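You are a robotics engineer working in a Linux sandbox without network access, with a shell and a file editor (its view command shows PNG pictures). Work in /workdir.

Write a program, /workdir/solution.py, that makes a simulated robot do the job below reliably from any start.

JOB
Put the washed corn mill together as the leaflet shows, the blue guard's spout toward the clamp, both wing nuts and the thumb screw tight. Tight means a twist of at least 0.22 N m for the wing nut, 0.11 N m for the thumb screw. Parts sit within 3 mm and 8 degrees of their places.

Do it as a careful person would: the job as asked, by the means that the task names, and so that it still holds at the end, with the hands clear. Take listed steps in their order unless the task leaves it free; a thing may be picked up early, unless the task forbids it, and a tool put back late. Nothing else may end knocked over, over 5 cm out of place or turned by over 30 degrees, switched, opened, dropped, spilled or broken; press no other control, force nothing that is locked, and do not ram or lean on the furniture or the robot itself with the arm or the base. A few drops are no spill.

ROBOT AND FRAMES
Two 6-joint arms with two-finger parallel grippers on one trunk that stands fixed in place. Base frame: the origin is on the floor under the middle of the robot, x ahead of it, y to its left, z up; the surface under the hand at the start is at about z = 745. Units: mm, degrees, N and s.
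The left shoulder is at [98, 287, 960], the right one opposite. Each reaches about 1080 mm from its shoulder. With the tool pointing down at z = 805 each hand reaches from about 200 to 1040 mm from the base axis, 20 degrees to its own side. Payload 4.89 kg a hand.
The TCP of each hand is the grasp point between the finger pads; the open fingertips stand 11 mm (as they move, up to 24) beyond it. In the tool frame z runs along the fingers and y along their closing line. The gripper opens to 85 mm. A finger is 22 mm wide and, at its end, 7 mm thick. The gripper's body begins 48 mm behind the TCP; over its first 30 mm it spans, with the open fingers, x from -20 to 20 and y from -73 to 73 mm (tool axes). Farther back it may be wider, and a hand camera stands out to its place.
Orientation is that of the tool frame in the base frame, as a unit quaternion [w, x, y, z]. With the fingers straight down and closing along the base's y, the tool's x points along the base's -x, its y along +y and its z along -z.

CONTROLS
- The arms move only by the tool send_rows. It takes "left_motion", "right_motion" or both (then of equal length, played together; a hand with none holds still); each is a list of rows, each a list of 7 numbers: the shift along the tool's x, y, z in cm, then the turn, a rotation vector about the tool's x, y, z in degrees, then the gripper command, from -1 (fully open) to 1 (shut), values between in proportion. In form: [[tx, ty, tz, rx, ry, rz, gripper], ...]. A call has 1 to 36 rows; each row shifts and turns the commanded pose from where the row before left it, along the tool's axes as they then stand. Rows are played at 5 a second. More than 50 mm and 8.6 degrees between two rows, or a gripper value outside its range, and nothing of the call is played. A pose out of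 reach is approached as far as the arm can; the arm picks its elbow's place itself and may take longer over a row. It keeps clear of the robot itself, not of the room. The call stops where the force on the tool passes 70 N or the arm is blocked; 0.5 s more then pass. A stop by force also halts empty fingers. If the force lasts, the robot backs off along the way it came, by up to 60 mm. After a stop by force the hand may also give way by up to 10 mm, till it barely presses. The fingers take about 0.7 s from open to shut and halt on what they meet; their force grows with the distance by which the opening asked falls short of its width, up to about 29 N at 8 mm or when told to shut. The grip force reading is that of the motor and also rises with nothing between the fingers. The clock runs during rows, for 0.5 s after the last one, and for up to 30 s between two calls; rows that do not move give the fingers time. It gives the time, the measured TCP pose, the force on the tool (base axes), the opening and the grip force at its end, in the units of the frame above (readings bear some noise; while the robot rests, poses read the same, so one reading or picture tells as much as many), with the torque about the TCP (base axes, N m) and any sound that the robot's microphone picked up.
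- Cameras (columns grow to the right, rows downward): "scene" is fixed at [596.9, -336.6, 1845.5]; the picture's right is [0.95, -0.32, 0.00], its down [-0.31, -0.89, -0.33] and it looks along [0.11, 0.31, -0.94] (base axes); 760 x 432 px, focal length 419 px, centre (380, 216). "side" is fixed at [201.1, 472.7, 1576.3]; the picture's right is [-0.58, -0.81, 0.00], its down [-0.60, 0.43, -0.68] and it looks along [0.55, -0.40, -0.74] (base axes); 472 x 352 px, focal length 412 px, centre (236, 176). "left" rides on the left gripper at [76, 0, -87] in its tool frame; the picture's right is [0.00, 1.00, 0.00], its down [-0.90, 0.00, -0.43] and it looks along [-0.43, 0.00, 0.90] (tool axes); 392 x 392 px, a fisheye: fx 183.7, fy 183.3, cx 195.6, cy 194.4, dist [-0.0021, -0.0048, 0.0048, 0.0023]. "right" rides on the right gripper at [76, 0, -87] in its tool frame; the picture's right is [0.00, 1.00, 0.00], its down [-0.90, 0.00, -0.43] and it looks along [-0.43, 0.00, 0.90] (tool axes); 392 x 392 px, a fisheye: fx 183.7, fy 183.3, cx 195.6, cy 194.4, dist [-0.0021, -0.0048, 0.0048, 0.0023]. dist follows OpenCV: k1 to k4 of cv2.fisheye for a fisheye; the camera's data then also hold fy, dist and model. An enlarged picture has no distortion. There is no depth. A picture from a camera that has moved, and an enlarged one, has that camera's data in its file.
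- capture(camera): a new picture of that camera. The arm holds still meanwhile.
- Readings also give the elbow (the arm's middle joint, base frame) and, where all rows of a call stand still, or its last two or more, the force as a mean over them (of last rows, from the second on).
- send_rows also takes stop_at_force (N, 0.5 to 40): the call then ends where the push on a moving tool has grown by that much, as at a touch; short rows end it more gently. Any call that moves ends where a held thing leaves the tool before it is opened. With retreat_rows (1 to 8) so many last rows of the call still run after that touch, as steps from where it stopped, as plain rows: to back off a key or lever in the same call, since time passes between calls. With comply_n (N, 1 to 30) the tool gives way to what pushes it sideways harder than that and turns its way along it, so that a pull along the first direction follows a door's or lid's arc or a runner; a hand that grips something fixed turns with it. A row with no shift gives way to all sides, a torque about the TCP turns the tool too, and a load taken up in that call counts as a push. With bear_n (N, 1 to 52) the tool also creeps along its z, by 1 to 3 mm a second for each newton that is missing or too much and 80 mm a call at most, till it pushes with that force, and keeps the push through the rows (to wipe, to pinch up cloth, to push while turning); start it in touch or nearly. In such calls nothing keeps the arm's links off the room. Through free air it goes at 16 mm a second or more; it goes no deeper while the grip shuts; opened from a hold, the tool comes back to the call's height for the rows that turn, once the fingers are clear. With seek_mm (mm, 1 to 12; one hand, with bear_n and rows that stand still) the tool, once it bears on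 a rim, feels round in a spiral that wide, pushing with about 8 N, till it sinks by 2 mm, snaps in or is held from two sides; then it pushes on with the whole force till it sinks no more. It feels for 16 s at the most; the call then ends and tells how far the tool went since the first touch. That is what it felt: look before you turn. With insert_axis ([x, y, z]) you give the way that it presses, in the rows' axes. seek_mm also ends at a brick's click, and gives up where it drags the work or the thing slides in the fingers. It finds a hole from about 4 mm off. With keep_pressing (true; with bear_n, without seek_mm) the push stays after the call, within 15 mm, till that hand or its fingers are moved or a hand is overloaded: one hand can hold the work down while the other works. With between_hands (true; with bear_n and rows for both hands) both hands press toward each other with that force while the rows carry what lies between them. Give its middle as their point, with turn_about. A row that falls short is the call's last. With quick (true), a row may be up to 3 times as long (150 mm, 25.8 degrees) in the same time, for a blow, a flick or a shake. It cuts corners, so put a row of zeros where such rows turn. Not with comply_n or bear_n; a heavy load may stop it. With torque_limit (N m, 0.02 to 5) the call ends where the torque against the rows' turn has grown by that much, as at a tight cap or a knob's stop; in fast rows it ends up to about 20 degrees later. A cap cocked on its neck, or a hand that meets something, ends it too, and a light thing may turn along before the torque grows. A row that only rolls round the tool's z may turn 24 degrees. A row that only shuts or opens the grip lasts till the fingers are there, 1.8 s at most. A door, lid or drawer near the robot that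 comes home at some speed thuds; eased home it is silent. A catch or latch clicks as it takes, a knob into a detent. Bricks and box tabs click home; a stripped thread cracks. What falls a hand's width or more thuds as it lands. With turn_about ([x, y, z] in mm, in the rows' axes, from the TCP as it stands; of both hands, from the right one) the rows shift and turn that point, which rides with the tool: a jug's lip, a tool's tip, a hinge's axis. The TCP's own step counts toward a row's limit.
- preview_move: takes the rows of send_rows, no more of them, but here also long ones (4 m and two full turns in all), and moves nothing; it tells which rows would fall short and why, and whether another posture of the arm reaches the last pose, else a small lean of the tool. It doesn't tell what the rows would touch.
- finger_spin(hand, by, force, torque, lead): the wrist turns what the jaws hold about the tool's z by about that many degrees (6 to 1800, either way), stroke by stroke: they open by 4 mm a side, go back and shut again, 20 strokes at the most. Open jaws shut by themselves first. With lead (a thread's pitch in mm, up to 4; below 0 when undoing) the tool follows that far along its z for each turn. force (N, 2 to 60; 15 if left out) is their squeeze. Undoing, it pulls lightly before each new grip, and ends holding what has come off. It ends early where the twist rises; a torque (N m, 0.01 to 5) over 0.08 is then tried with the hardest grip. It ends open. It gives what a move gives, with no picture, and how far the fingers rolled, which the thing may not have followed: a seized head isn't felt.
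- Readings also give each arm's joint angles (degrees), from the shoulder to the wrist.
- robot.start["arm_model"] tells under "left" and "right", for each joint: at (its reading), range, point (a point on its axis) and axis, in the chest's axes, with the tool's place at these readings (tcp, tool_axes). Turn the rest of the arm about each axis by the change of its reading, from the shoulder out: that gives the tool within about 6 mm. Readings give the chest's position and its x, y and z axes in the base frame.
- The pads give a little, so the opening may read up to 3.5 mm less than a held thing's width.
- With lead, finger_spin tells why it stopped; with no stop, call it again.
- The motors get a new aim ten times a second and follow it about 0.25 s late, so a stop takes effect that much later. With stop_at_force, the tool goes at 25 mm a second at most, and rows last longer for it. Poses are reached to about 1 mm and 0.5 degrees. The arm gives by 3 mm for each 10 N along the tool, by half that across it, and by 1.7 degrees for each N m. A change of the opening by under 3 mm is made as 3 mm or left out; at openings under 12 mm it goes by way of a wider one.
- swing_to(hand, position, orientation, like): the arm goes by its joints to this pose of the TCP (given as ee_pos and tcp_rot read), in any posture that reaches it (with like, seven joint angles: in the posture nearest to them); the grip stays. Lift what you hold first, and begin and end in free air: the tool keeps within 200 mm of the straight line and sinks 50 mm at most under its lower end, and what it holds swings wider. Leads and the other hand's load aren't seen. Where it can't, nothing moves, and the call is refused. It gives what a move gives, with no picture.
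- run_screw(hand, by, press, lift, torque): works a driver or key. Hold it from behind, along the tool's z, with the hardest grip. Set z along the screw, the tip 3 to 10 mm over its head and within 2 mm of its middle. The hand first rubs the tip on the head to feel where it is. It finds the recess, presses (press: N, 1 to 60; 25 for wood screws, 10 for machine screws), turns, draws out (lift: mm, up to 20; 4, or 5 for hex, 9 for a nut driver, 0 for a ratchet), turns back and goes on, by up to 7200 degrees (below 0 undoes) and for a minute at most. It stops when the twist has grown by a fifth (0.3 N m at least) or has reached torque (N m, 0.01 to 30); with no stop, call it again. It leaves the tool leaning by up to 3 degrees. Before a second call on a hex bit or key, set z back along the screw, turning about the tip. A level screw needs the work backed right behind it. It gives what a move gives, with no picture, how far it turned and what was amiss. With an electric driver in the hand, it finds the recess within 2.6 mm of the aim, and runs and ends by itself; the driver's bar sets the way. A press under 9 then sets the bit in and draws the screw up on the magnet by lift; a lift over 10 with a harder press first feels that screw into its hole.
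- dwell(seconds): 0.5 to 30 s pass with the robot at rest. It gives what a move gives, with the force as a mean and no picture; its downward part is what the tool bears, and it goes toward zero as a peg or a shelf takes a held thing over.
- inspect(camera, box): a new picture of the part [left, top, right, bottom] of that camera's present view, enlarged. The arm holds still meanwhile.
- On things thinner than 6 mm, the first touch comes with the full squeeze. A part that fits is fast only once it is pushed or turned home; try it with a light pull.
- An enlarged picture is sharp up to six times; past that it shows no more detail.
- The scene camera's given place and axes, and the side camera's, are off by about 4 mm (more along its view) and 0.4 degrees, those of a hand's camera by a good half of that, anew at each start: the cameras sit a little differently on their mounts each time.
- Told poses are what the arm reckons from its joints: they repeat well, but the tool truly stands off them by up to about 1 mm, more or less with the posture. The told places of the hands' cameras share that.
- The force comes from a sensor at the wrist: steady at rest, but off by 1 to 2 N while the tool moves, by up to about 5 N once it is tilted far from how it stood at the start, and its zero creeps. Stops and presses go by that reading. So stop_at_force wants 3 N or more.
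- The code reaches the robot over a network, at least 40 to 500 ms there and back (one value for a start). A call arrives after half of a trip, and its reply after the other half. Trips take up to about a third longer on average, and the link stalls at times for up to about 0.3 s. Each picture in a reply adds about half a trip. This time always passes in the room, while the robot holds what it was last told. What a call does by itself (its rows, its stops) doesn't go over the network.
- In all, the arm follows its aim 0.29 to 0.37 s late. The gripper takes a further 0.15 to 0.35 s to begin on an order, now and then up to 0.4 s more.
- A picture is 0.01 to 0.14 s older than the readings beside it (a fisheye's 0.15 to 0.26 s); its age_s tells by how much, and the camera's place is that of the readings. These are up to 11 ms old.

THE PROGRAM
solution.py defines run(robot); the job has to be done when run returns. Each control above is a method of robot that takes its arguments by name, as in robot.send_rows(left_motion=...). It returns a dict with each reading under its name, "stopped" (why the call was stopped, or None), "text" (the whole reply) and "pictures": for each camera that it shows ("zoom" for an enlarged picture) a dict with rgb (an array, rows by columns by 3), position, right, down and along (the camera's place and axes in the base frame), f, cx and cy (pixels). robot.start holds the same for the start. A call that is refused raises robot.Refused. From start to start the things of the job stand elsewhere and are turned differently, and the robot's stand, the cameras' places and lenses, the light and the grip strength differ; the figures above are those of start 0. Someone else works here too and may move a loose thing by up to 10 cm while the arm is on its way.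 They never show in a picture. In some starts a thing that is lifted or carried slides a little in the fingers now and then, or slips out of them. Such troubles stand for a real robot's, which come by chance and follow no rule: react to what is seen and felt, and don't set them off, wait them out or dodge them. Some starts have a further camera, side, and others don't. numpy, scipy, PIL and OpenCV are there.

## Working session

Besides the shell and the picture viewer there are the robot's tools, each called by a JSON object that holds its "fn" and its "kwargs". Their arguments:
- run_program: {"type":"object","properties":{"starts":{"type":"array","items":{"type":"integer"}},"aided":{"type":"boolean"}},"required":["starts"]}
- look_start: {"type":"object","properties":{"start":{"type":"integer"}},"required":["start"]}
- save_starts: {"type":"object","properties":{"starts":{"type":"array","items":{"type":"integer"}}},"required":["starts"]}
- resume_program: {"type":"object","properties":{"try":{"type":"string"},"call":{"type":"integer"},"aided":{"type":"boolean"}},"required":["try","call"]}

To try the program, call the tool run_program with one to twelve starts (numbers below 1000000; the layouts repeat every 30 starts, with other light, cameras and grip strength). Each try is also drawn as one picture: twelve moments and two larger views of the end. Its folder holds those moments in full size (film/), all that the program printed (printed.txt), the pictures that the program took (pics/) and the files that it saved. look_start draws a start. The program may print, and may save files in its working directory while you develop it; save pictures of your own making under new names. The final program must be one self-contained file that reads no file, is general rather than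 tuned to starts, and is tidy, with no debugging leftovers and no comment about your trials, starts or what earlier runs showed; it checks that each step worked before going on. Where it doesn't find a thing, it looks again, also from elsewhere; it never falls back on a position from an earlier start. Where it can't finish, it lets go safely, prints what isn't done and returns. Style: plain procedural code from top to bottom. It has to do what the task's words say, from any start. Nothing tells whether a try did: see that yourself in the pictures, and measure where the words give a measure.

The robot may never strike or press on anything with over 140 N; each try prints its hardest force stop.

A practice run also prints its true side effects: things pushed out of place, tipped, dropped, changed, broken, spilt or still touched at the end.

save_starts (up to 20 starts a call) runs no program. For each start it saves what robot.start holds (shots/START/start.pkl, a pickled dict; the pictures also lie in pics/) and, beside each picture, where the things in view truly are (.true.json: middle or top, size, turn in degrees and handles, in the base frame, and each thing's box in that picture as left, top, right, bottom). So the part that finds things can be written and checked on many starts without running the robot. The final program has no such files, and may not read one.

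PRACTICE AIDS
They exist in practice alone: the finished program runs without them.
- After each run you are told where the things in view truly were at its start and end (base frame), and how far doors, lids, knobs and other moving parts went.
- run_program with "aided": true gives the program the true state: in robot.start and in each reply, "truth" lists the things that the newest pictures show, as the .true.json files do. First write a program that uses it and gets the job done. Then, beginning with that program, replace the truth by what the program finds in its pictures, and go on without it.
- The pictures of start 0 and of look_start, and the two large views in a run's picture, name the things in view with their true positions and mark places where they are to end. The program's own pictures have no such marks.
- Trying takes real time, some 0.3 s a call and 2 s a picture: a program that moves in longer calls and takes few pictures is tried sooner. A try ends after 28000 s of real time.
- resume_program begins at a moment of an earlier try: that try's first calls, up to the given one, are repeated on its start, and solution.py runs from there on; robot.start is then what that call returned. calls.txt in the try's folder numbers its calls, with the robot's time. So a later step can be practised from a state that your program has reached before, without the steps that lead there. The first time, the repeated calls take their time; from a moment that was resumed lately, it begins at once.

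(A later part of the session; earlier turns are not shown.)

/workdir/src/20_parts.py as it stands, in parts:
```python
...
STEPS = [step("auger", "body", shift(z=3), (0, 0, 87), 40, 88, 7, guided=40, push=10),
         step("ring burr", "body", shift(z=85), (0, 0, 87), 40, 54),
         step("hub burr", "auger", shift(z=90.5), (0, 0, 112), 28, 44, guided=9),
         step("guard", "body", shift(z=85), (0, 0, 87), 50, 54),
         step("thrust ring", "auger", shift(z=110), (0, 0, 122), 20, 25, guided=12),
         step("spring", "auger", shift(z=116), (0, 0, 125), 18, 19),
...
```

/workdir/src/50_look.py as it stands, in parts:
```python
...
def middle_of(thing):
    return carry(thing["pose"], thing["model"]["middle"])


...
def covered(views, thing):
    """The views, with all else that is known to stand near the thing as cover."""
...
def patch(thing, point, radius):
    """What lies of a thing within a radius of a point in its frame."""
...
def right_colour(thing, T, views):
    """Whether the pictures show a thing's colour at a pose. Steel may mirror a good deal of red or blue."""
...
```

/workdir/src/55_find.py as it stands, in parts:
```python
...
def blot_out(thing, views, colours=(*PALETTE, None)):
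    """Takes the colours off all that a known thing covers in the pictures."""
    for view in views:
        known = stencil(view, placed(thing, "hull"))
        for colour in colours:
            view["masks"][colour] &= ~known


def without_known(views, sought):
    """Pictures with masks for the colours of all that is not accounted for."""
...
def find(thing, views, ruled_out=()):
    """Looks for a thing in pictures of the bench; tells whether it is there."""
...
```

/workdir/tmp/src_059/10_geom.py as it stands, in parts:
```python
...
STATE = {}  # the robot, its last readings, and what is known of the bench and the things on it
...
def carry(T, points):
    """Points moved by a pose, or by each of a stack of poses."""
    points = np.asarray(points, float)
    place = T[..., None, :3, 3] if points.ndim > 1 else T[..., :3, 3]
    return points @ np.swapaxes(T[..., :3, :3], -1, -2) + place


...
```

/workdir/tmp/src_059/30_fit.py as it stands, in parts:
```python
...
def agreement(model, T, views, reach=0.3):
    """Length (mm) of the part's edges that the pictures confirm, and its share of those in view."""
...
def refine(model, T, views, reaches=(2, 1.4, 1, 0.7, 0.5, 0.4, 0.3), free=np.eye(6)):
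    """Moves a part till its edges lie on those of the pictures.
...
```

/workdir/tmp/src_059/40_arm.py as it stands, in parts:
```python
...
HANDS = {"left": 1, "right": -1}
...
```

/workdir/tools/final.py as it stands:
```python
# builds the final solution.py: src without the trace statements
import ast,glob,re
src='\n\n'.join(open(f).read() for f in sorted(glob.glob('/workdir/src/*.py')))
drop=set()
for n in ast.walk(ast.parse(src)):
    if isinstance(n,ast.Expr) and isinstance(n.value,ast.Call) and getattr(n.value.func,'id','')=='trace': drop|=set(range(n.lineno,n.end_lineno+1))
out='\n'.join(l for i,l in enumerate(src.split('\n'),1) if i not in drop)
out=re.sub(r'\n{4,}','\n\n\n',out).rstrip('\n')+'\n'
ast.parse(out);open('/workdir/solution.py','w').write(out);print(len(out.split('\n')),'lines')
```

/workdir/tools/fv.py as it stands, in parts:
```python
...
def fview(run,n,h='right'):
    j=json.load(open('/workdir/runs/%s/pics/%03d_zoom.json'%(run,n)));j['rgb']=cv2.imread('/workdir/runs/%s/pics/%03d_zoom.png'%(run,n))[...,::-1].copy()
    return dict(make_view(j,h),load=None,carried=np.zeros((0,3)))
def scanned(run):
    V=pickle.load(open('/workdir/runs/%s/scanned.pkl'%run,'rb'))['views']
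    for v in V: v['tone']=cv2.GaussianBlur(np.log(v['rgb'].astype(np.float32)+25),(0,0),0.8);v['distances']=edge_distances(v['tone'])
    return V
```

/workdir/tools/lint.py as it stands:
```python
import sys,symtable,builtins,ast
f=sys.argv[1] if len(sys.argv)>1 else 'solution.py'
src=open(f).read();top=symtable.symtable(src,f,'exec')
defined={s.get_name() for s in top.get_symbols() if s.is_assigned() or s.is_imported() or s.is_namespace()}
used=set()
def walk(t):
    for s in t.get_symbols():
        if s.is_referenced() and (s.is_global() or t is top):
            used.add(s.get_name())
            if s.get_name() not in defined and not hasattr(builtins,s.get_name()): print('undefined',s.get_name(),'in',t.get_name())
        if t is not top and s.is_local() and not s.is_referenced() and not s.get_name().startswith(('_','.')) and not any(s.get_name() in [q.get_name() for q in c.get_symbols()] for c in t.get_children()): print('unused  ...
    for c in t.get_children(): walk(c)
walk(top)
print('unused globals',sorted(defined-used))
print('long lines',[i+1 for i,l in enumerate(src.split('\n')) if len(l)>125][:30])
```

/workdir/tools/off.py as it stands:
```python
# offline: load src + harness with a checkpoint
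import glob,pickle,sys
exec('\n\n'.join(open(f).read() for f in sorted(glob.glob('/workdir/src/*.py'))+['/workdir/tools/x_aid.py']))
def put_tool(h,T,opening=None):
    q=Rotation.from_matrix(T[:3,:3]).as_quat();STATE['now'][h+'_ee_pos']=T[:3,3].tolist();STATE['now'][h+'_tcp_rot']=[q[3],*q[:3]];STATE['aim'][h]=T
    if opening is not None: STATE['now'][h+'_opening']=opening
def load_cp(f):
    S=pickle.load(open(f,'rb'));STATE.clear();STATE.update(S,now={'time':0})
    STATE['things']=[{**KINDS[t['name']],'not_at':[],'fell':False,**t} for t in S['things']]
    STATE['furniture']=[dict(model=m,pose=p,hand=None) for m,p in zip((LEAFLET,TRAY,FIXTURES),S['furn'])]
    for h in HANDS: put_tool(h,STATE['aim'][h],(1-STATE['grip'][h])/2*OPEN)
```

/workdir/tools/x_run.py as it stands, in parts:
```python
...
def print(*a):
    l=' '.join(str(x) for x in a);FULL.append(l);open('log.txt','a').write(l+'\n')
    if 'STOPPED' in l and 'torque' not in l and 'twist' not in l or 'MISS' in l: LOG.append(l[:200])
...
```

```bash
cd /workdir && cat tmp/resurvey.py; echo ------; cat tools/fv.py; echo ------; cat tmp/colours.py; echo -----; cat tmp/f2.py; ls runs/*/scanned.pkl | wc -l
```

```text
exec(open('/workdir/tools/off.py').read())
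import os
F=[f for f in sorted(glob.glob('/workdir/runs/0[3-9]*/scanned.pkl')) if os.path.exists(f.replace('scanned','cp_survey')) and int(f.split('/')[-2][:3])>=38][int(sys.argv[1])::2]
for f in F:
    load_cp(f.replace('scanned','cp_survey'));d=pickle.load(open(f,'rb'));V=d['views']
    for v in V: v['tone']=cv2.GaussianBlur(np.log(v['rgb'].astype(np.float32)+25),(0,0),0.8);v['distances']=edge_distances(v['tone'])
    old={id(t):t['pose'] for t in STATE['things']}
    for t in STATE['things'][4:]: t['pose']=None
    V=without_known(V,None);out=[]
    for n in ('guard','hub burr','ring burr'):
        t=named(n);t0=time.time();ok=find(t,V)
        e=np.linalg.norm(middle_of(t)-carry(old[id(t)],t['model']['middle'])) if ok else -1
        out.append('%s %.0f/%.0f %.0fs'%(n[:4],e,tilt_of(t['pose']) if ok else -1,time.time()-t0))
        if not ok or e>4 or tilt_of(t['pose'])>10: out.append('!!!')
    print(f.split('/')[-2],' '.join(out),flush=True)
------
# views of a final run, with the calibration of a dev survey of the same start
exec(open('/workdir/tools/off.py').read())
import json,time
def fview(run,n,h='right'):
    j=json.load(open('/workdir/runs/%s/pics/%03d_zoom.json'%(run,n)));j['rgb']=cv2.imread('/workdir/runs/%s/pics/%03d_zoom.png'%(run,n))[...,::-1].copy()
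    return dict(make_view(j,h),load=None,carried=np.zeros((0,3)))
def scanned(run):
    V=pickle.load(open('/workdir/runs/%s/scanned.pkl'%run,'rb'))['views']
    for v in V: v['tone']=cv2.GaussianBlur(np.log(v['rgb'].astype(np.float32)+25),(0,0),0.8);v['distances']=edge_distances(v['tone'])
    return V
------
exec(open('/workdir/tools/fv.py').read())
import re,os
out=[]
def tints(thing,T,views):
    res=[]
    for view in covered(views,thing):
        points=carry(T,thing['model']['hull'][::7]);eye=camera_of(view)[:3,3]
        k=in_picture(view,project(view,points))
        if len(view['cover']): k&=unhidden(points,view['cover'],eye,points.mean(0),2.0)
        c=values_at(chroma(view),project(view,points[k]))-STATE['mat colour'][view['camera']]
        res.append(cdist(c,list(PALETTE.values())).argmin(1))
    res=np.concatenate(res);return np.bincount(res,minlength=7)/max(len(res),1)
if __name__=='__main__' and len(sys.argv)>1:
  runs=[r for r in sorted(glob.glob('/workdir/runs/0[45]*')) if os.path.exists(r+'/cp_15.pkl') and os.path.exists(r+'/cp_survey.pkl')][::-1][int(sys.argv[1])::2]
  t00=time.time()
  for run in runs:
    if time.time()-t00>200: break
    name=run.split('/')[-1];calls=[l.split() for l in open(run+'/calls.txt') if re.match(r'\d+ ',l)]
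    nums=sorted(int(f.split('/')[-1].split('_')[0]) for f in glob.glob(run+'/pics/*_zoom.png'));ins=list(zip([int(c[0]) for c in calls if c[3]=='inspect'],nums))
    for k in range(16):
        load_cp(run+'/cp_%02d.pkl'%k);n=STATE['calls']
        ev=[('locate',next(t for t in STATE['things'] if t['name']==STEPS[k]['part'] and t['seat'] is None),[p for c,p in ins if c>n][:2])]
        if k: ev.append(('check',[t for t in STATE['things'] if t['name']==STEPS[k-1]['part'] and t['seat'] is not None][-1],[p for c,p in ins if c<=n][-2:]))
        for tag,t,ps in ev:
            V=[fview(name,p) for p in ps];best=None
            for h in HANDS:
                W=[dict(v,camera=h) for v in V];T=refine(t['model'],t['pose'],covered(W,t),(2,1,.5,.3));s=agreement(t['model'],T,covered(W,t))[1]
                if best is None or s>best[0]: best=(s,T,W)
            if best[0]>.33: out.append((tag,t['name'],name,best[0],tints(t,best[1],best[2])))
  pickle.dump(out,open('/workdir/tmp/col%s.pkl'%sys.argv[1],'wb'))
-----
exec(open('/workdir/tools/fv.py').read())
load_cp('runs/060_start133/cp_survey.pkl');STATE['loud']=1;cup=named('cup')
V=without_known(scanned('060_start133'),cup);find(cup,V);ims=[]
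for a,b in ((418,420),(426,428),(451,453)):
    V=without_known([fview('059_start133',a),fview('059_start133',b)],cup)
    for v in V:
        im=v['rgb'].copy();im[v['masks']['steel']]=(0,255,255);ims.append(im[...,::-1])
cv2.imwrite('/workdir/tmp/a.png',np.vstack([np.hstack(ims[:3]),np.hstack(ims[3:])]))
load_cp('runs/060_start132/cp_survey.pkl');STATE['loud']=0;cup=named('cup');B=named('body')['pose']=pose((785,-28,754))@turn(Z,-27)
for s in STEPS[:6]:
    t=named(s['part']);t['pose']=seat_of(s);t['seat']=inv(B)@t['pose']
for a,b in ((415,417),(423,425),(428,430)):
  V=[fview('059_start132',a),fview('059_start132',b)]
  for z in (0,-6,-12):
    cup['pose']=shift(z=z)@seat_of(STEPS[6]);T,s=recognise(cup,V);print('RES',a,z,(T[:3,3]-seat_of(STEPS[6])[:3,3]),'%.0f %.2f'%(tilt_of(T),s),right_colour(cup,T,V))
for a,b in ((485,488),(499,501)):
    V=[fview('059_start132',a),fview('059_start132',b)];cup['pose']=pose((705,-185,765))@turn(Z,65-90+90)@turn(X,90)@pose(-cup['model']['middle']);T,s=recognise(cup,V);print('RES',a,'%.2f'%s,right_colour(cup,T,V))
80
```

```bash
cd /workdir && cat > tmp/rs2.py <<'EOF'
exec(open('/workdir/tools/fv.py').read())
import os
F=[f for f in sorted(glob.glob('/workdir/runs/0[3-9]*/scanned.pkl')) if os.path.exists(f.replace('scanned','cp_survey')) and int(f.split('/')[-2][:3])>=44][::-1][int(sys.argv[1])::5]
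t00=time.time()
for f in F:
    if time.time()-t00>330: break
    run=f.split('/')[-2]
    load_cp(f.replace('scanned','cp_survey'));STATE['loud']=0;V=scanned(run)
    old={id(t):t['pose'] for t in STATE['things']}
    for t in STATE['things'][1:]: t['pose']=None
    V=without_known(V,None);out=[];t0=time.time()
    for t in STATE['things'][1:]:
        ok=find(t,V)
        if ok: blot_out(t,V)
        same=[u for u in STATE['things'] if u['name']==t['name'] and old[id(u)] is not None]
        e=min(np.linalg.norm(middle_of(t)-carry(old[id(u)],t['model']['middle'])) for u in same) if ok and same else -1
        out.append('%s %.0f'%(t['name'][:5],e)+('!!!' if not ok or e>4 or e<0 else ''))
    print(run,' '.join(out),'%.0fs'%(time.time()-t0),flush=True)
EOF
(./py tmp/rs2.py 0 > tmp/rs0.txt 2>&1 &) ; ./py tmp/rs2.py 2 > tmp/rs1.txt 2>&1; sleep 20; cat tmp/rs0.txt tmp/rs1.txt; grep -n "def right_colour" -A22 src/*.py; grep -n "def colours_of" -A10 src/*.py; grep -n "def misfit" -A30 src/*.py
```

```text
060_start133 hoppe 0 yoke 0 auger 0 guard 0 hub b 0 ring  0 thumb 0 wing  0 wing  0 cup 725!!! sleev 0 sleev 0 thrus 0 sprin 0 washe 0 washe 0 96s
056_start109 hoppe 0 yoke 0 auger 0 guard 0 hub b 0 ring  0 thumb 0 wing  0 wing  0 cup 0 sleev 0 sleev 0 thrus 0 sprin 0 washe 0 washe 0 93s
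051_start90 hoppe 0 yoke 0 auger 0 guard 0 hub b 0 ring  0 thumb 0 wing  0 wing  0 cup 0 sleev 0 sleev 0 thrus 0 sprin 0 washe 0 washe 0 95s
050_start79 hoppe 0 yoke 0 auger 1 guard 0 hub b 0 ring  0 thumb 0 wing  0 wing  0 cup 0 sleev 0 sleev 0 thrus 0 sprin 0 washe 0 washe 0 92s
056_start97 hoppe 0 yoke 0 auger 0 guard 0 hub b 0 ring  0 thumb 0 wing  0 wing  0 cup 0 sleev 0 sleev 0 thrus 0 sprin 0 washe 0 washe 0 103s
056_start101 hoppe 0 yoke 0 auger 0 guard 0 hub b 0 ring  0 thumb 0 wing  0 wing  1 cup 0 sleev 0 sleev 0 thrus 0 sprin 0 washe 0 washe 0 80s
051_start103 hoppe 0 yoke 0 auger 0 guard 0 hub b 0 ring  0 thumb 0 wing  0 wing  0 cup 0 sleev 0 sleev 0 thrus 0 sprin 0 washe 0 washe 0 94s
050_start75 hoppe 0 yoke 0 auger 0 guard 0 hub b 0 ring  0 thumb 0 wing  0 wing  0 cup 0 sleev 0 sleev 0 thrus 0 sprin 0 washe 0 washe 0 90s
src/50_look.py:129:def right_colour(thing, T, views):
src/50_look.py-130-    """Whether the pictures show a thing's colour at a pose. Steel may mirror a good deal of red or blue."""
src/50_look.py-131-    points, seen = carry(T, thing["model"]["hull"][::7]), dict.fromkeys([*PALETTE, None], 0)
src/50_look.py-132-    for view in covered(views, thing):
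src/50_look.py-133-        shown = in_picture(view, project(view, points))
src/50_look.py-134-        shown &= unhidden(points, view["cover"], camera_of(view)[:3, 3], points.mean(0), 2.0)
src/50_look.py-135-        seen[None] += shown.sum()
src/50_look.py-136-        for colour, mask in colours_of(view).items():
src/50_look.py-137-            seen[colour] += values_at(mask, project(view, points[shown])).sum()
src/50_look.py-138-    if thing["colour"] == "steel":
src/50_look.py-139-        return max(seen["green"], seen["brass"], seen["red"] / 2, seen["blue"] / 2) < 0.27 * seen[None]
src/50_look.py-140-    return seen[thing["colour"]] > 0.25 * seen[None]
src/50_look.py-141-
src/50_look.py-142-
src/50_look.py-143-def track(thing, views, reaches=CLOSING_IN, off=0):
src/50_look.py-144-    """The thing's pose near where it is thought to be, and the share of its edges that confirm it."""
src/50_look.py-145-    model, views = thing["model"], covered(views, thing)
src/50_look.py-146-    T = refine(model, jiggle(model, thing["pose"], views, off) if off else thing["pose"], views, reaches)
src/50_look.py-147-    length, share = agreement(model, T, views, reaches[-1])
src/50_look.py-148-    if tilt_of(T) < 15:
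src/50_look.py-149-        level = refine(model, about(carry(T, model["middle"]), swing(T[:3, 2], Z)) @ T, views, reaches[-4:], FLAT)
src/50_look.py-150-        if agreement(model, level, views, reaches[-1])[0] > 0.86 * length:
src/50_look.py-151-            T = level
src/50_look.py:122:def colours_of(view):
src/50_look.py-123-    """For each colour of the palette, a mask of the pixels that come nearest to it."""
src/50_look.py-124-    tints = chroma(view) - STATE["mat colour"].get(view["camera"], 0)
src/50_look.py-125-    nearest = cdist(tints.reshape(-1, 2), list(PALETTE.values())).argmin(1).reshape(tints.shape[:2])
src/50_look.py-126-    return {name: nearest == k for k, name in enumerate(PALETTE)}
src/50_look.py-127-
src/50_look.py-128-
src/50_look.py-129-def right_colour(thing, T, views):
src/50_look.py-130-    """Whether the pictures show a thing's colour at a pose. Steel may mirror a good deal of red or blue."""
src/50_look.py-131-    points, seen = carry(T, thing["model"]["hull"][::7]), dict.fromkeys([*PALETTE, None], 0)
src/50_look.py-132-    for view in covered(views, thing):
src/70_steps.py:55:def misfit(thing, seat, hand):
src/70_steps.py-56-    """Looks how a part has come to lie; gives how far that is off its seat, as a multiple of what is allowed."""
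src/70_steps.py-57-    body, middle = named("body"), thing["model"]["middle"]
src/70_steps.py-58-    thing.update(pose=body["pose"] @ seat, seat=None)
src/70_steps.py-59-    part = patch(thing, (0, 0, 112), 28) if thing["name"] == "auger" else dict(thing, pieces=[thing])
src/70_steps.py-60-    views = look_at(hand, part, 2, tool_of(hand), spare=55)
src/70_steps.py-61-    if len(views) < 2:
src/70_steps.py-62-        return np.inf
src/70_steps.py-63-    T = refine(body["model"], body["pose"], covered(views, body), CLOSING_IN, FLAT)
src/70_steps.py-64-    length, share = agreement(body["model"], T, covered(views, body))
src/70_steps.py-65-    trace("mill", body, T, length, share)
src/70_steps.py-66-    rise = T[2, 3] - body["pose"][2, 3]  # the error in height that these pictures have for the part as well
src/70_steps.py-67-    if length > 150 and share > PLAIN and abs(rise) < 3:
src/70_steps.py-68-        place_mill(T)
src/70_steps.py-69-        seat = shift(z=np.clip(rise, -1.5, 1.5)) @ seat
src/70_steps.py-70-    seat, hidden = body["pose"] @ seat, covered(views, part)
src/70_steps.py-71-    starts = [seat @ shift(z=z) @ turn(Z, a) for z in range(0, 43, 3) for a in range(-36, 49, 12)]
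src/70_steps.py-72-    starts.sort(key=lambda T: -agreement(part["model"], T, hidden, 1.0)[0])
src/70_steps.py-73-    fits = [track(dict(part, pose=T), views) for T in (seat, twirl(part, seat, views), *starts[:2])]
src/70_steps.py-74-    needed = SEEN if thing["name"] == "ring burr" else PLAIN  # its fine teeth hardly show
src/70_steps.py-75-    if max(share for _, share in fits) < needed:
src/70_steps.py-76-        fits += [track(dict(part, pose=seat @ shift(z=z) @ about(middle, turn(axis, 20))), views, off=8)
src/70_steps.py-77-                 for z in (6, 20) for axis in (X, Y, -X, -Y)]
src/70_steps.py-78-    T, share = max(fits, key=lambda result: result[1])
src/70_steps.py-79-    trace("check", part, views, T, share, inv(seat) @ T)
src/70_steps.py-80-    if share < needed or not right_colour(part, T, views):
src/70_steps.py-81-        return np.inf
src/70_steps.py-82-    thing["pose"], off = T, inv(seat) @ T
src/70_steps.py-83-    turned = heading(off[:3, 0]) if thing["fold"] == 1 else 0
src/70_steps.py-84-    return max(abs(off[2, 3]) / 2.8, np.linalg.norm(off[:2, 3]) / 3.5, tilt_of(off) / 7.5, abs(turned) / 5)
src/70_steps.py-85-
```

```bash
cd /workdir && cat > tmp/col2.py <<'EOF'
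exec(open('/workdir/tools/fv.py').read())
import re,os
runs=[r for r in sorted(glob.glob('/workdir/runs/0[45]*')) if os.path.exists(r+'/cp_15.pkl') and os.path.exists(r+'/cp_survey.pkl')][::-1][int(sys.argv[1])::2]
t00=time.time();n_ok=0
for run in runs:
    if time.time()-t00>170: break
    name=run.split('/')[-1];calls=[l.split() for l in open(run+'/calls.txt') if re.match(r'\d+ ',l)]
    nums=sorted(int(f.split('/')[-1].split('_')[0]) for f in glob.glob(run+'/pics/*_zoom.png'));ins=list(zip([int(c[0]) for c in calls if c[3]=='inspect'],nums))
    for k in range(16):
        load_cp(run+'/cp_%02d.pkl'%k);n=STATE['calls'];STATE['loud']=0
        ev=[('locate',next(t for t in STATE['things'] if t['name']==STEPS[k]['part'] and t['seat'] is None),[p for c,p in ins if c>n][:2])]
        if k: ev.append(('check',[t for t in STATE['things'] if t['name']==STEPS[k-1]['part'] and t['seat'] is not None][-1],[p for c,p in ins if c<=n][-2:]))
        for tag,t,ps in ev:
            V=[fview(name,p) for p in ps];best=None
            if tag=='check':
                seat=t['seat'];t['seat']=None
                u=patch(t,(0,0,112),28) if t['name']=='auger' else dict(t,pieces=[t])
            else: u=t
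            for h in HANDS:
                W=[dict(v,camera=h) for v in V];T=refine(u['model'],u['pose'],covered(W,u),(2,1,.5,.3));s=agreement(u['model'],T,covered(W,u))[1]
                if best is None or s>best[0]: best=(s,T,W)
            if best[0]>.33:
                if right_colour(u,best[1],best[2]): n_ok+=1
                else: print('REJECT',tag,t['name'],name,ps,'%.2f'%best[0],flush=True)
            if tag=='check': t['seat']=seat
print('ok',n_ok)
EOF
(./py tmp/col2.py 0 > tmp/rs0.txt 2>&1 &) ; ./py tmp/col2.py 1 > tmp/rs1.txt 2>&1; sleep 15; cat tmp/rs0.txt tmp/rs1.txt; grep -n "def patch" -A12 src/*.py; grep -n inspect runs/059_start132/calls.txt | awk '{print $1}' | tr '\n' ' ' | cut -c1-900
```

```text
ok 606
ok 602
src/50_look.py:104:def patch(thing, point, radius):
src/50_look.py-105-    """What lies of a thing within a radius of a point in its frame."""
src/50_look.py-106-    model = thing["model"]
src/50_look.py-107-
src/50_look.py-108-    def within(key, reach):
src/50_look.py-109-        return np.linalg.norm(model[key] - point, axis=1) < reach
src/50_look.py-110-
src/50_look.py-111-    edges = {key: model[key][within("at", radius)] for key in ("at", "along", "n1", "n2", "sharp")}
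src/50_look.py-112-    return dict(thing, pieces=[thing], model=dict(
src/50_look.py-113-        model, **edges, middle=np.array(point, float), radius=radius,
src/50_look.py-114-        skin=model["skin"][within("skin", radius + 60)], rough=model["rough"][within("rough", radius)]))
src/50_look.py-115-
src/50_look.py-116-
3:3 6:6 7:7 10:10 11:11 14:14 17:17 18:18 21:21 22:22 26:26 28:28 30:30 32:32 34:34 36:36 38:38 40:40 42:42 44:44 46:46 48:48 51:51 53:53 55:55 57:57 59:59 61:61 63:63 65:65 67:67 69:69 71:71 73:73 75:75 77:77 79:79 81:81 83:83 85:85 88:88 90:90 92:92 94:94 97:97 99:99 101:101 103:103 107:107 111:111 119:119 121:121 123:123 125:125 127:127 129:129 131:131 133:133 136:136 140:140 142:142 144:144 145:145 154:154 156:156 160:160 162:162 164:164 166:166 168:168 170:170 173:173 177:177 179:179 181:181 182:182 190:190 192:192 194:194 196:196 199:199 203:203 205:205 207:207 209:209 218:218 220:220 222:222 224:224 227:227 231:231 233:233 235:235 236:236 244:244 246:246 249:249 251:251 254:254 258:258 260:260 262:262 264:264 273:273 275:275 277:277 279:279 282:282 286:286 291:291 293:293 296:296 300:300 305:305 307:307 310:310 314:314 316:316 324:324 326:326 329:329 333:333 335:335 337:337 339:33
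```

```bash
cd /workdir && cat src/70_steps.py src/80_run.py src/60_handle.py
```

```text
# ---------------------------------------------------------------- fitting a part

# Tries for a part that lands on a rim: mm along the line of sight, across it, and round the part's edge.
PROBES = [(0, 0, 0), (-1.5, 0, 0), (1.5, 0, 0), (0, 0, 1.5), (0, 0, -1.5), (-0.5, 1.4, 0), (-0.5, -1.4, 0), (-3, 0, 0),
          (3, 0, 0), (1, 1.4, 0), (1, -1.4, 0), (0, 0, 4), (0, 0, -4), (-4.5, 0, 0), (4.5, 0, 0), (-2.5, 1.4, 0),
          (-2.5, -1.4, 0), (3, 1.4, 0), (3, -1.4, 0), (0, 2.8, 0), (0, -2.8, 0), (-6, 0, 0), (6, 0, 0)]
PLAIN = 0.42  # the share of its edges that shows a part among those of the mill


def pivoted(thing, grip):
    """Whether a held thing has turned much in the fingers since it had this grip."""
    return angle(thing["grip"][:3, :3].T, grip[:3, :3].T)[2 * (thing["fold"] == 24):].max() > 8


def bring(thing, step):
    """Brings a part to just before its seat; gives the plan, or None."""
    def onward(part, hands):
        fits = dict(thing, fold=24) if thing["name"] in THREADS else thing
        way = (step["lead"] - step["drop"] + 12) * seat_of(step)[:3, 2]
        return plan_move(part, alike(fits, seat_of(step) @ shift(z=step["drop"])), 0, way, hands)

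    for _ in range(3):
        plan = fetch(thing, onward)
        grip, plan["variant"] = thing["grip"], inv(seat_of(step) @ shift(z=step["drop"])) @ plan["goal"]
        if not travel(plan["hand"], seat_of(step) @ shift(z=step["lead"] + 12) @ plan["variant"] @ inv(grip)):
            return None
        if in_hand(thing) and not pivoted(thing, grip):
            return plan
    return None


def insert(thing, step, plan, seat):
    """Slides a held part onto its seat, feeling for the way in; tells whether it got there."""
    hand, grip, clear = plan["hand"], thing["grip"], shift(z=step["lead"] + 3)
    along = unit(carry(inv(seat), (tool_of(hand) @ STATE["lens"][hand])[:3, 3]) * [1, 1, 0])
    keyed, enough = thing["fold"] < 24 and thing["name"] not in THREADS, max(step["drop"] + 3, step["guided"])
    for k, (ahead, aside, around) in enumerate(p for p in PROBES if keyed or not p[2]):
        if k % 4 == 1 and (not in_hand(thing) or pivoted(thing, grip)):
            return False
        place = seat @ pose(ahead * along + aside * np.cross(Z, along))
        hold = turn(Z, np.degrees(around / thing["model"]["radius"])) @ plan["variant"] @ inv(thing["grip"])
        if not glide(hand, place @ clear @ hold):
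            return False
        trim(hand)
        glide(hand, place @ shift(z=step["drop"] or -1.5) @ hold, 1.6, stop_at_force=step["push"])
        height = carry(inv(seat) @ thing["pose"] @ inv(plan["variant"]), (0, 0, 0))[2]
        trace("probe", hand, k, height)
        if not thing["hand"] or height < enough:
            return bool(thing["hand"])
        enough = max(enough, height - 0.7 * step["lead"])  # that far below the rim, it is in
        glide(hand, pose((step["lead"] + 3 - height) * seat[:3, 2]) @ STATE["aim"][hand], 10)
    return False


def misfit(thing, seat, hand):
    """Looks how a part has come to lie; gives how far that is off its seat, as a multiple of what is allowed."""
    body, middle = named("body"), thing["model"]["middle"]
    thing.update(pose=body["pose"] @ seat, seat=None)
    part = patch(thing, (0, 0, 112), 28) if thing["name"] == "auger" else dict(thing, pieces=[thing])
    views = look_at(hand, part, 2, tool_of(hand), spare=55)
    if len(views) < 2:
        return np.inf
    T = refine(body["model"], body["pose"], covered(views, body), CLOSING_IN, FLAT)
    length, share = agreement(body["model"], T, covered(views, body))
    trace("mill", body, T, length, share)
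    rise = T[2, 3] - body["pose"][2, 3]  # the error in height that these pictures have for the part as well
    if length > 150 and share > PLAIN and abs(rise) < 3:
        place_mill(T)
        seat = shift(z=np.clip(rise, -1.5, 1.5)) @ seat
    seat, hidden = body["pose"] @ seat, covered(views, part)
    starts = [seat @ shift(z=z) @ turn(Z, a) for z in range(0, 43, 3) for a in range(-36, 49, 12)]
    starts.sort(key=lambda T: -agreement(part["model"], T, hidden, 1.0)[0])
    fits = [track(dict(part, pose=T), views) for T in (seat, twirl(part, seat, views), *starts[:2])]
    needed = SEEN if thing["name"] == "ring burr" else PLAIN  # its fine teeth hardly show
    if max(share for _, share in fits) < needed:
        fits += [track(dict(part, pose=seat @ shift(z=z) @ about(middle, turn(axis, 20))), views, off=8)
                 for z in (6, 20) for axis in (X, Y, -X, -Y)]
    T, share = max(fits, key=lambda result: result[1])
    trace("check", part, views, T, share, inv(seat) @ T)
    if share < needed or not right_colour(part, T, views):
        return np.inf
    thing["pose"], off = T, inv(seat) @ T
    turned = heading(off[:3, 0]) if thing["fold"] == 1 else 0
    return max(abs(off[2, 3]) / 2.8, np.linalg.norm(off[:2, 3]) / 3.5, tilt_of(off) / 7.5, abs(turned) / 5)


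def seated(thing, seat, hand):
    """Tells whether a part is on its seat, a pose in the body's frame."""
    body, off = named("body"), misfit(thing, seat, hand)
    if off > 1:
        locate_mill()  # it may be the mill that has moved
        off = misfit(thing, seat, hand)
    if off == np.inf:
        search(thing)
    elif off <= 1:
        thing["seat"] = seat @ turn(Z, heading((inv(body["pose"] @ seat) @ thing["pose"])[:3, 0]))
        place_mill(body["pose"])
    return off <= 1


def press_hopper(hand):
    """Pushes the hopper's rim with the sides of the fingers till its shoulder meets the socket."""
    body = named("body")["pose"]
    poses = body @ shift(150, 0, 50) @ turn(Z, [0, 180]) @ DOWN @ shift(z=-finger_tip(70))
    before = poses[np.argmax(slack(hand, poses))]
    set_fingers(hand, 70)
    if travel(hand, shift(z=60) @ before):
        if glide(hand, before, 5, stop_at_force=6):
            glide(hand, pose(-12.5 * body[:3, 0]) @ before, 0.8, stop_at_force=13)
            glide(hand, before, 2)
        glide(hand, shift(z=60) @ STATE["aim"][hand])


def fit(thing, step):
    """Puts a part on its seat, and makes sure that it is there."""
    blind = False
    for _ in range(6):
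        plan = bring(thing, step)
        mate = patch(named(step["mate"]), step["focus"], step["radius"])
        aimed_well = plan is not None and (sight(plan["hand"], mate, step["radius"] > 25) or blind)
        if aimed_well and thing["hand"] and insert(thing, step, plan, mate["pose"] @ step["seat"]):
            let_go(plan["hand"], plan["wide_there"])
            if thing["name"] == "hopper":
                press_hopper(plan["hand"])
        elif thing["hand"]:
            set_down(thing)
            locate_mill()
            blind = plan is not None and not aimed_well
            continue
        elif np.linalg.norm((middle_of(thing) - seat_of(step)[:3, 3])[:2]) > 70:
            continue
        seat = inv(named("body")["pose"]) @ seat_of(step) @ (UPRIGHT if plan is None else plan["variant"])
        hand = nearer_hand(middle_of(thing)) if plan is None else plan["hand"]
        if seated(thing, seat, hand):
            return
        if thing["name"] == "hopper" and caught(thing):
            press_hopper(hand)
            if seated(thing, seat, hand):
                return
    raise RuntimeError(f"the {thing['name']} would not go on")
# ---------------------------------------------------------------- the job


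def begin(robot):
    """Sets up what is known before anything has been seen: only that a bench stands ahead."""
    start = robot.start
    STATE.clear()
    STATE.update(robot=robot, now=start, pads={}, parked=set(), grip=dict.fromkeys(HANDS, -1.0),
                 mount=dict.fromkeys([*HANDS, "scene"], np.eye(4)), fisheye=start["pictures"])
    STATE["mat colour"] = {}
    STATE["aim"] = {hand: tool_of(hand) for hand in HANDS}
    STATE["lens"] = {hand: inv(tool_of(hand)) @ make_view(start["pictures"][hand], hand)["told"] for hand in HANDS}
    STATE["things"] = [dict(kind, name=name, pose=None, hand=None, seat=None, fell=False, tried=[])
                       for name, kind in KINDS.items() for _ in range(2 if name in PAIRS else 1)]
    ahead = shift(850, 0, TABLE_TOP + MAT_THICK)
    furnish(ahead, ahead @ shift(250), TALLEST)


def do_step(step):
    """Does one step of the leaflet."""
    stand_mill(6 if step is STEPS[0] else 0)
    thing = next(t for t in STATE["things"] if t["name"] == step["part"] and t["seat"] is None)
    if thing["name"] in THREADS:
        fasten(thing, step)
    else:
        fit(thing, step)


def stand_clear():
    """Sets down whatever is still held, and takes both hands off the bench."""
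    for hand in HANDS:
        if held_by(hand):
            set_down(held_by(hand))
    for hand in HANDS:
        if held_by(hand) is None:
            park(hand)


def run(robot):
    """Does the job, or as much of it as can be done."""
    begin(robot)
    steps = list(STEPS)
    try:
        survey()
        while steps:
            do_step(steps[0])
            print("Fitted:", steps.pop(0)["part"])
    except Exception as trouble:  # whatever it is, the hands have to let go safely
        print(f"Stopped: {trouble}. Not done:", ", ".join(step["part"] for step in steps))
    stand_clear()
# ---------------------------------------------------------------- choosing a grasp

BACK_OFF, NUDGE, EASY = 45, 45, 4.5


def level_line(thing):
    """The heading, in a thing's own frame, of the line across its axis that lies level."""
    return heading(np.cross(thing["pose"][2, :3], Z) + 1e-3 * X)


def grasps(thing):
    """Ways to pinch a thing as it lies: tool poses in its frame, the widths there, and costs.

    Slanting fingers may be slid along so that they pinch with their lower corners."""
    pitches = turn(Y, np.arange(-180, 180, 15))
    holds, widths, costs = [], [], []
    for point, width, depths, headings, slope, cost in thing["pinches"]:
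        headings = level_line(thing) + np.arange(0, 180, 15) if headings is ANY_WAY else np.array(headings)
        lines = np.concatenate([pose(point) @ turn(Z, np.r_[headings, headings + 180] - 90) @ turn(X, a)
                                for a in {slope, -slope}])
        for (rank, depth), slide in product(enumerate(depths), (0, 7, -7)):
            some = (lines[:, None] @ pitches @ DOWN @ shift(-slide, 0, depth - finger_tip(width))).reshape(-1, 4, 4)
            tools = thing["pose"] @ some
            some = some[(tilt_of(tools) > 110) & (slide * tools[:, 2, 0] <= -abs(slide) / 5)]
            holds.append(some)
            widths += [width] * len(some)
            costs += [cost + 0.3 * rank + abs(slide) / 7] * len(some)
    holds = np.concatenate(holds)
    behind = -carry(inv(holds), thing["model"]["middle"])[:, 0]  # there the fingers hide it from the camera
    return holds, np.array(widths), costs + np.maximum(behind - 14, 0) / 5


def posture_cost(hand, T, way):
    """Low for a tool that points down or has its camera on top, and is far from joint limits in and around T."""
    left = np.min([slack(hand, P) for P in (T, pose(way) @ T, T @ shift(z=-BACK_OFF))], 0)
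    cost = (180 - tilt_of(T)) / 30 - 0.6 * T[..., 2, 0] + 4 / (np.abs(left) + 3) + np.abs(joints(hand, T)[..., 5]) / 250
    return np.where(left > 0, cost, np.inf)


def finger_room(hand, T, width, others, own, way):
    """Best gap for fingers that pinch at T, and how wide they open; way leads the closed hand off."""
    if headroom(T, width) < (0.5 if len(own) else -0.9):
        return -1, width
    closed = min(clearance(hand, pose(s * way) @ T, width, others) for s in (0, 0.3, 0.6, 1))
    best, points = (-1, width), np.concatenate([others, own])
    for spread in (22, 13, 7):
        wide = min(width + spread, OPEN)
        if best[0] < min(closed, spread / 2):
            gap = min(clearance(hand, T @ shift(z=-back), wide, points) for back in (0, 9, 25, BACK_OFF))
            best = max(best, (min(closed, gap, spread / 2), wide))
    return best


def seat_of(step):
    """Where the part of a step belongs, as its mate now stands."""
    return named(step["mate"])["pose"] @ step["seat"]


def caught(thing):
    """Whether a part is on its stud or pin, or in its bore, be it only part of the way."""
    core = thing["model"]["middle"] * Z
    spots = [(carry(inv(seat_of(step)) @ thing["pose"], core) - core, step["lead"])
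             for step in STEPS if step["part"] == thing["name"]]
    return any(np.hypot(x, y) < 10 and -10 < z < lead for (x, y, z), lead in spots)


def way_out(thing):
    """The shift that takes a thing off whatever it sits on or in."""
    if thing["name"] == "hopper" and caught(thing):
        return 38 * thing["pose"][:3, 2]
    own, points = placed(thing, "rough"), obstacles(pieces_of(thing))
    near = points[KDTree(own[:, :2]).query(points[:, :2], distance_upper_bound=8)[0] < 8, 2]
    if np.any((near > own[:, 2].min()) & (near < own[:, 2].max())):
        return max(30, near.max() - own[:, 2].min() + 15) * Z
    return np.clip(near[near > own[:, 2].max()].min(initial=np.inf) - own[:, 2].max() - 8, 5, 30) * Z


def plan_move(thing, goals, goal_costs, way, hands=tuple(HANDS), slant=100, fall=0):
    """The best hand, grasp and goal for taking a thing to one of some poses, or None.

    way leads from a goal to where the thing is brought in from; slant limits the tool's lean there;
    fall is how far above the goal it may be let go, where the fingers reach below it."""
    if thing["hand"]:
        hands, holds, widths, costs = [thing["hand"]], inv(thing["grip"])[None], [thing["width"]], 0
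    else:
        holds, widths, costs = grasps(thing)
    picks, places, lift = thing["pose"] @ holds, goals @ holds[:, None], way_out(thing)
    for tried in thing["tried"]:
        costs = costs + 1.5 * (np.abs(picks - tried)[:, :3] < [0.15, 0.15, 0.15, 4]).all((1, 2))
    total = np.full((len(hands), *places.shape[:2]), np.inf)
    for h, hand in enumerate(hands):
        first = np.zeros(1) if thing["hand"] else costs + posture_cost(hand, picks, lift)
        i, j = np.nonzero(np.isfinite(first)[:, None] & (180 - tilt_of(places) < slant))
        rolled = np.abs(joints(hand, places[i, j])[:, 5] - joints(hand, picks)[i, 5])
        total[h, i, j] = first[i] + 1.5 * posture_cost(hand, places[i, j], way) + rolled / 300
    total += goal_costs
    known, clouds, best = {}, {}, None

    def fingers_at(hand, T, width, part, way):
        spot = carry(T, (0, 0, finger_tip(width) - 10))
        key, cell = (hand, width, T.round(1).tobytes()), (spot / 15).round().tobytes()
        if key not in known:
            if cell not in clouds:
                clouds[cell] = obstacles(pieces_of(thing), spot)
            own = carry(part, thing["model"]["hull"])
            own = np.concatenate([own[np.linalg.norm(own - spot, axis=1) < 48], carry(part, thing["model"]["rough"])])
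            known[key] = finger_room(hand, T, width, clouds[cell], own[:0] if thing["hand"] else own, way)
        return known[key]

    for h, i, j in zip(*np.unravel_index(np.argsort(total, None), total.shape)):
        if total[h, i, j] >= (np.inf if best is None else best["cost"] - 0.5):
            break
        gap, wide = (9, OPEN) if thing["hand"] else fingers_at(hands[h], picks[i], widths[i], thing["pose"], lift)
        if gap > 0.4:
            above = shift(z=np.clip(0.6 - headroom(places[i, j], widths[i]), 0, fall))
            gap_there, wide_there = fingers_at(hands[h], above @ places[i, j], widths[i], above @ goals[j], way)
            cost = total[h, i, j] + 3 / (gap + 0.5) + 1 / (max(gap_there, 0) + 1) + above[2, 3]
            if gap_there > (-0.9 if thing["hand"] else 0.2) and (best is None or cost < best["cost"]):
                best = dict(hand=hands[h], hold=holds[i], width=widths[i], wide=wide, goal=goals[j],
                            above=above, wide_there=wide_there, cost=cost)
    return best


def alike(thing, T):
    """All poses in which a thing fits as it does at T."""
    poses = T @ turn(Z, np.arange(thing["fold"]) * 360 / thing["fold"])
    if thing["two_sided"]:
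        poses = np.concatenate([poses, poses @ about(thing["model"]["middle"], turn(X, 180))])
    return poses
```

```bash
cd /workdir && ./py tools/final.py; ./py tools/lint.py; wc -l solution.py; grep -n "trace\|truth\|pickle\|open(" solution.py | head; cp solution.py tmp/solution_061.py
```

```text
2105 lines
unused local normal in make_model
unused local wing in wing_nut_solids
unused local edges in edge_distances
unused local across in edge_distances
unused local grid in edge_offsets
unused local skip in obstacles
unused local a in by_joints
unused local b in by_joints
unused local T in genexpr
unused local thing in covered
unused local near in covered
unused local side in worth
unused local here in look_at
unused local nearest in colours_of
unused local in_sight in sight
unused local points in mat_colour
unused local point in grasps
unused local core in caught
unused local tree in free_rests
unused local pads in in_hand
unused local thing in lambda
unused local hands in lambda
unused local A in plan_nudge
unused local middle in misfit
unused globals ['run']
long lines []
2104 solution.py
```

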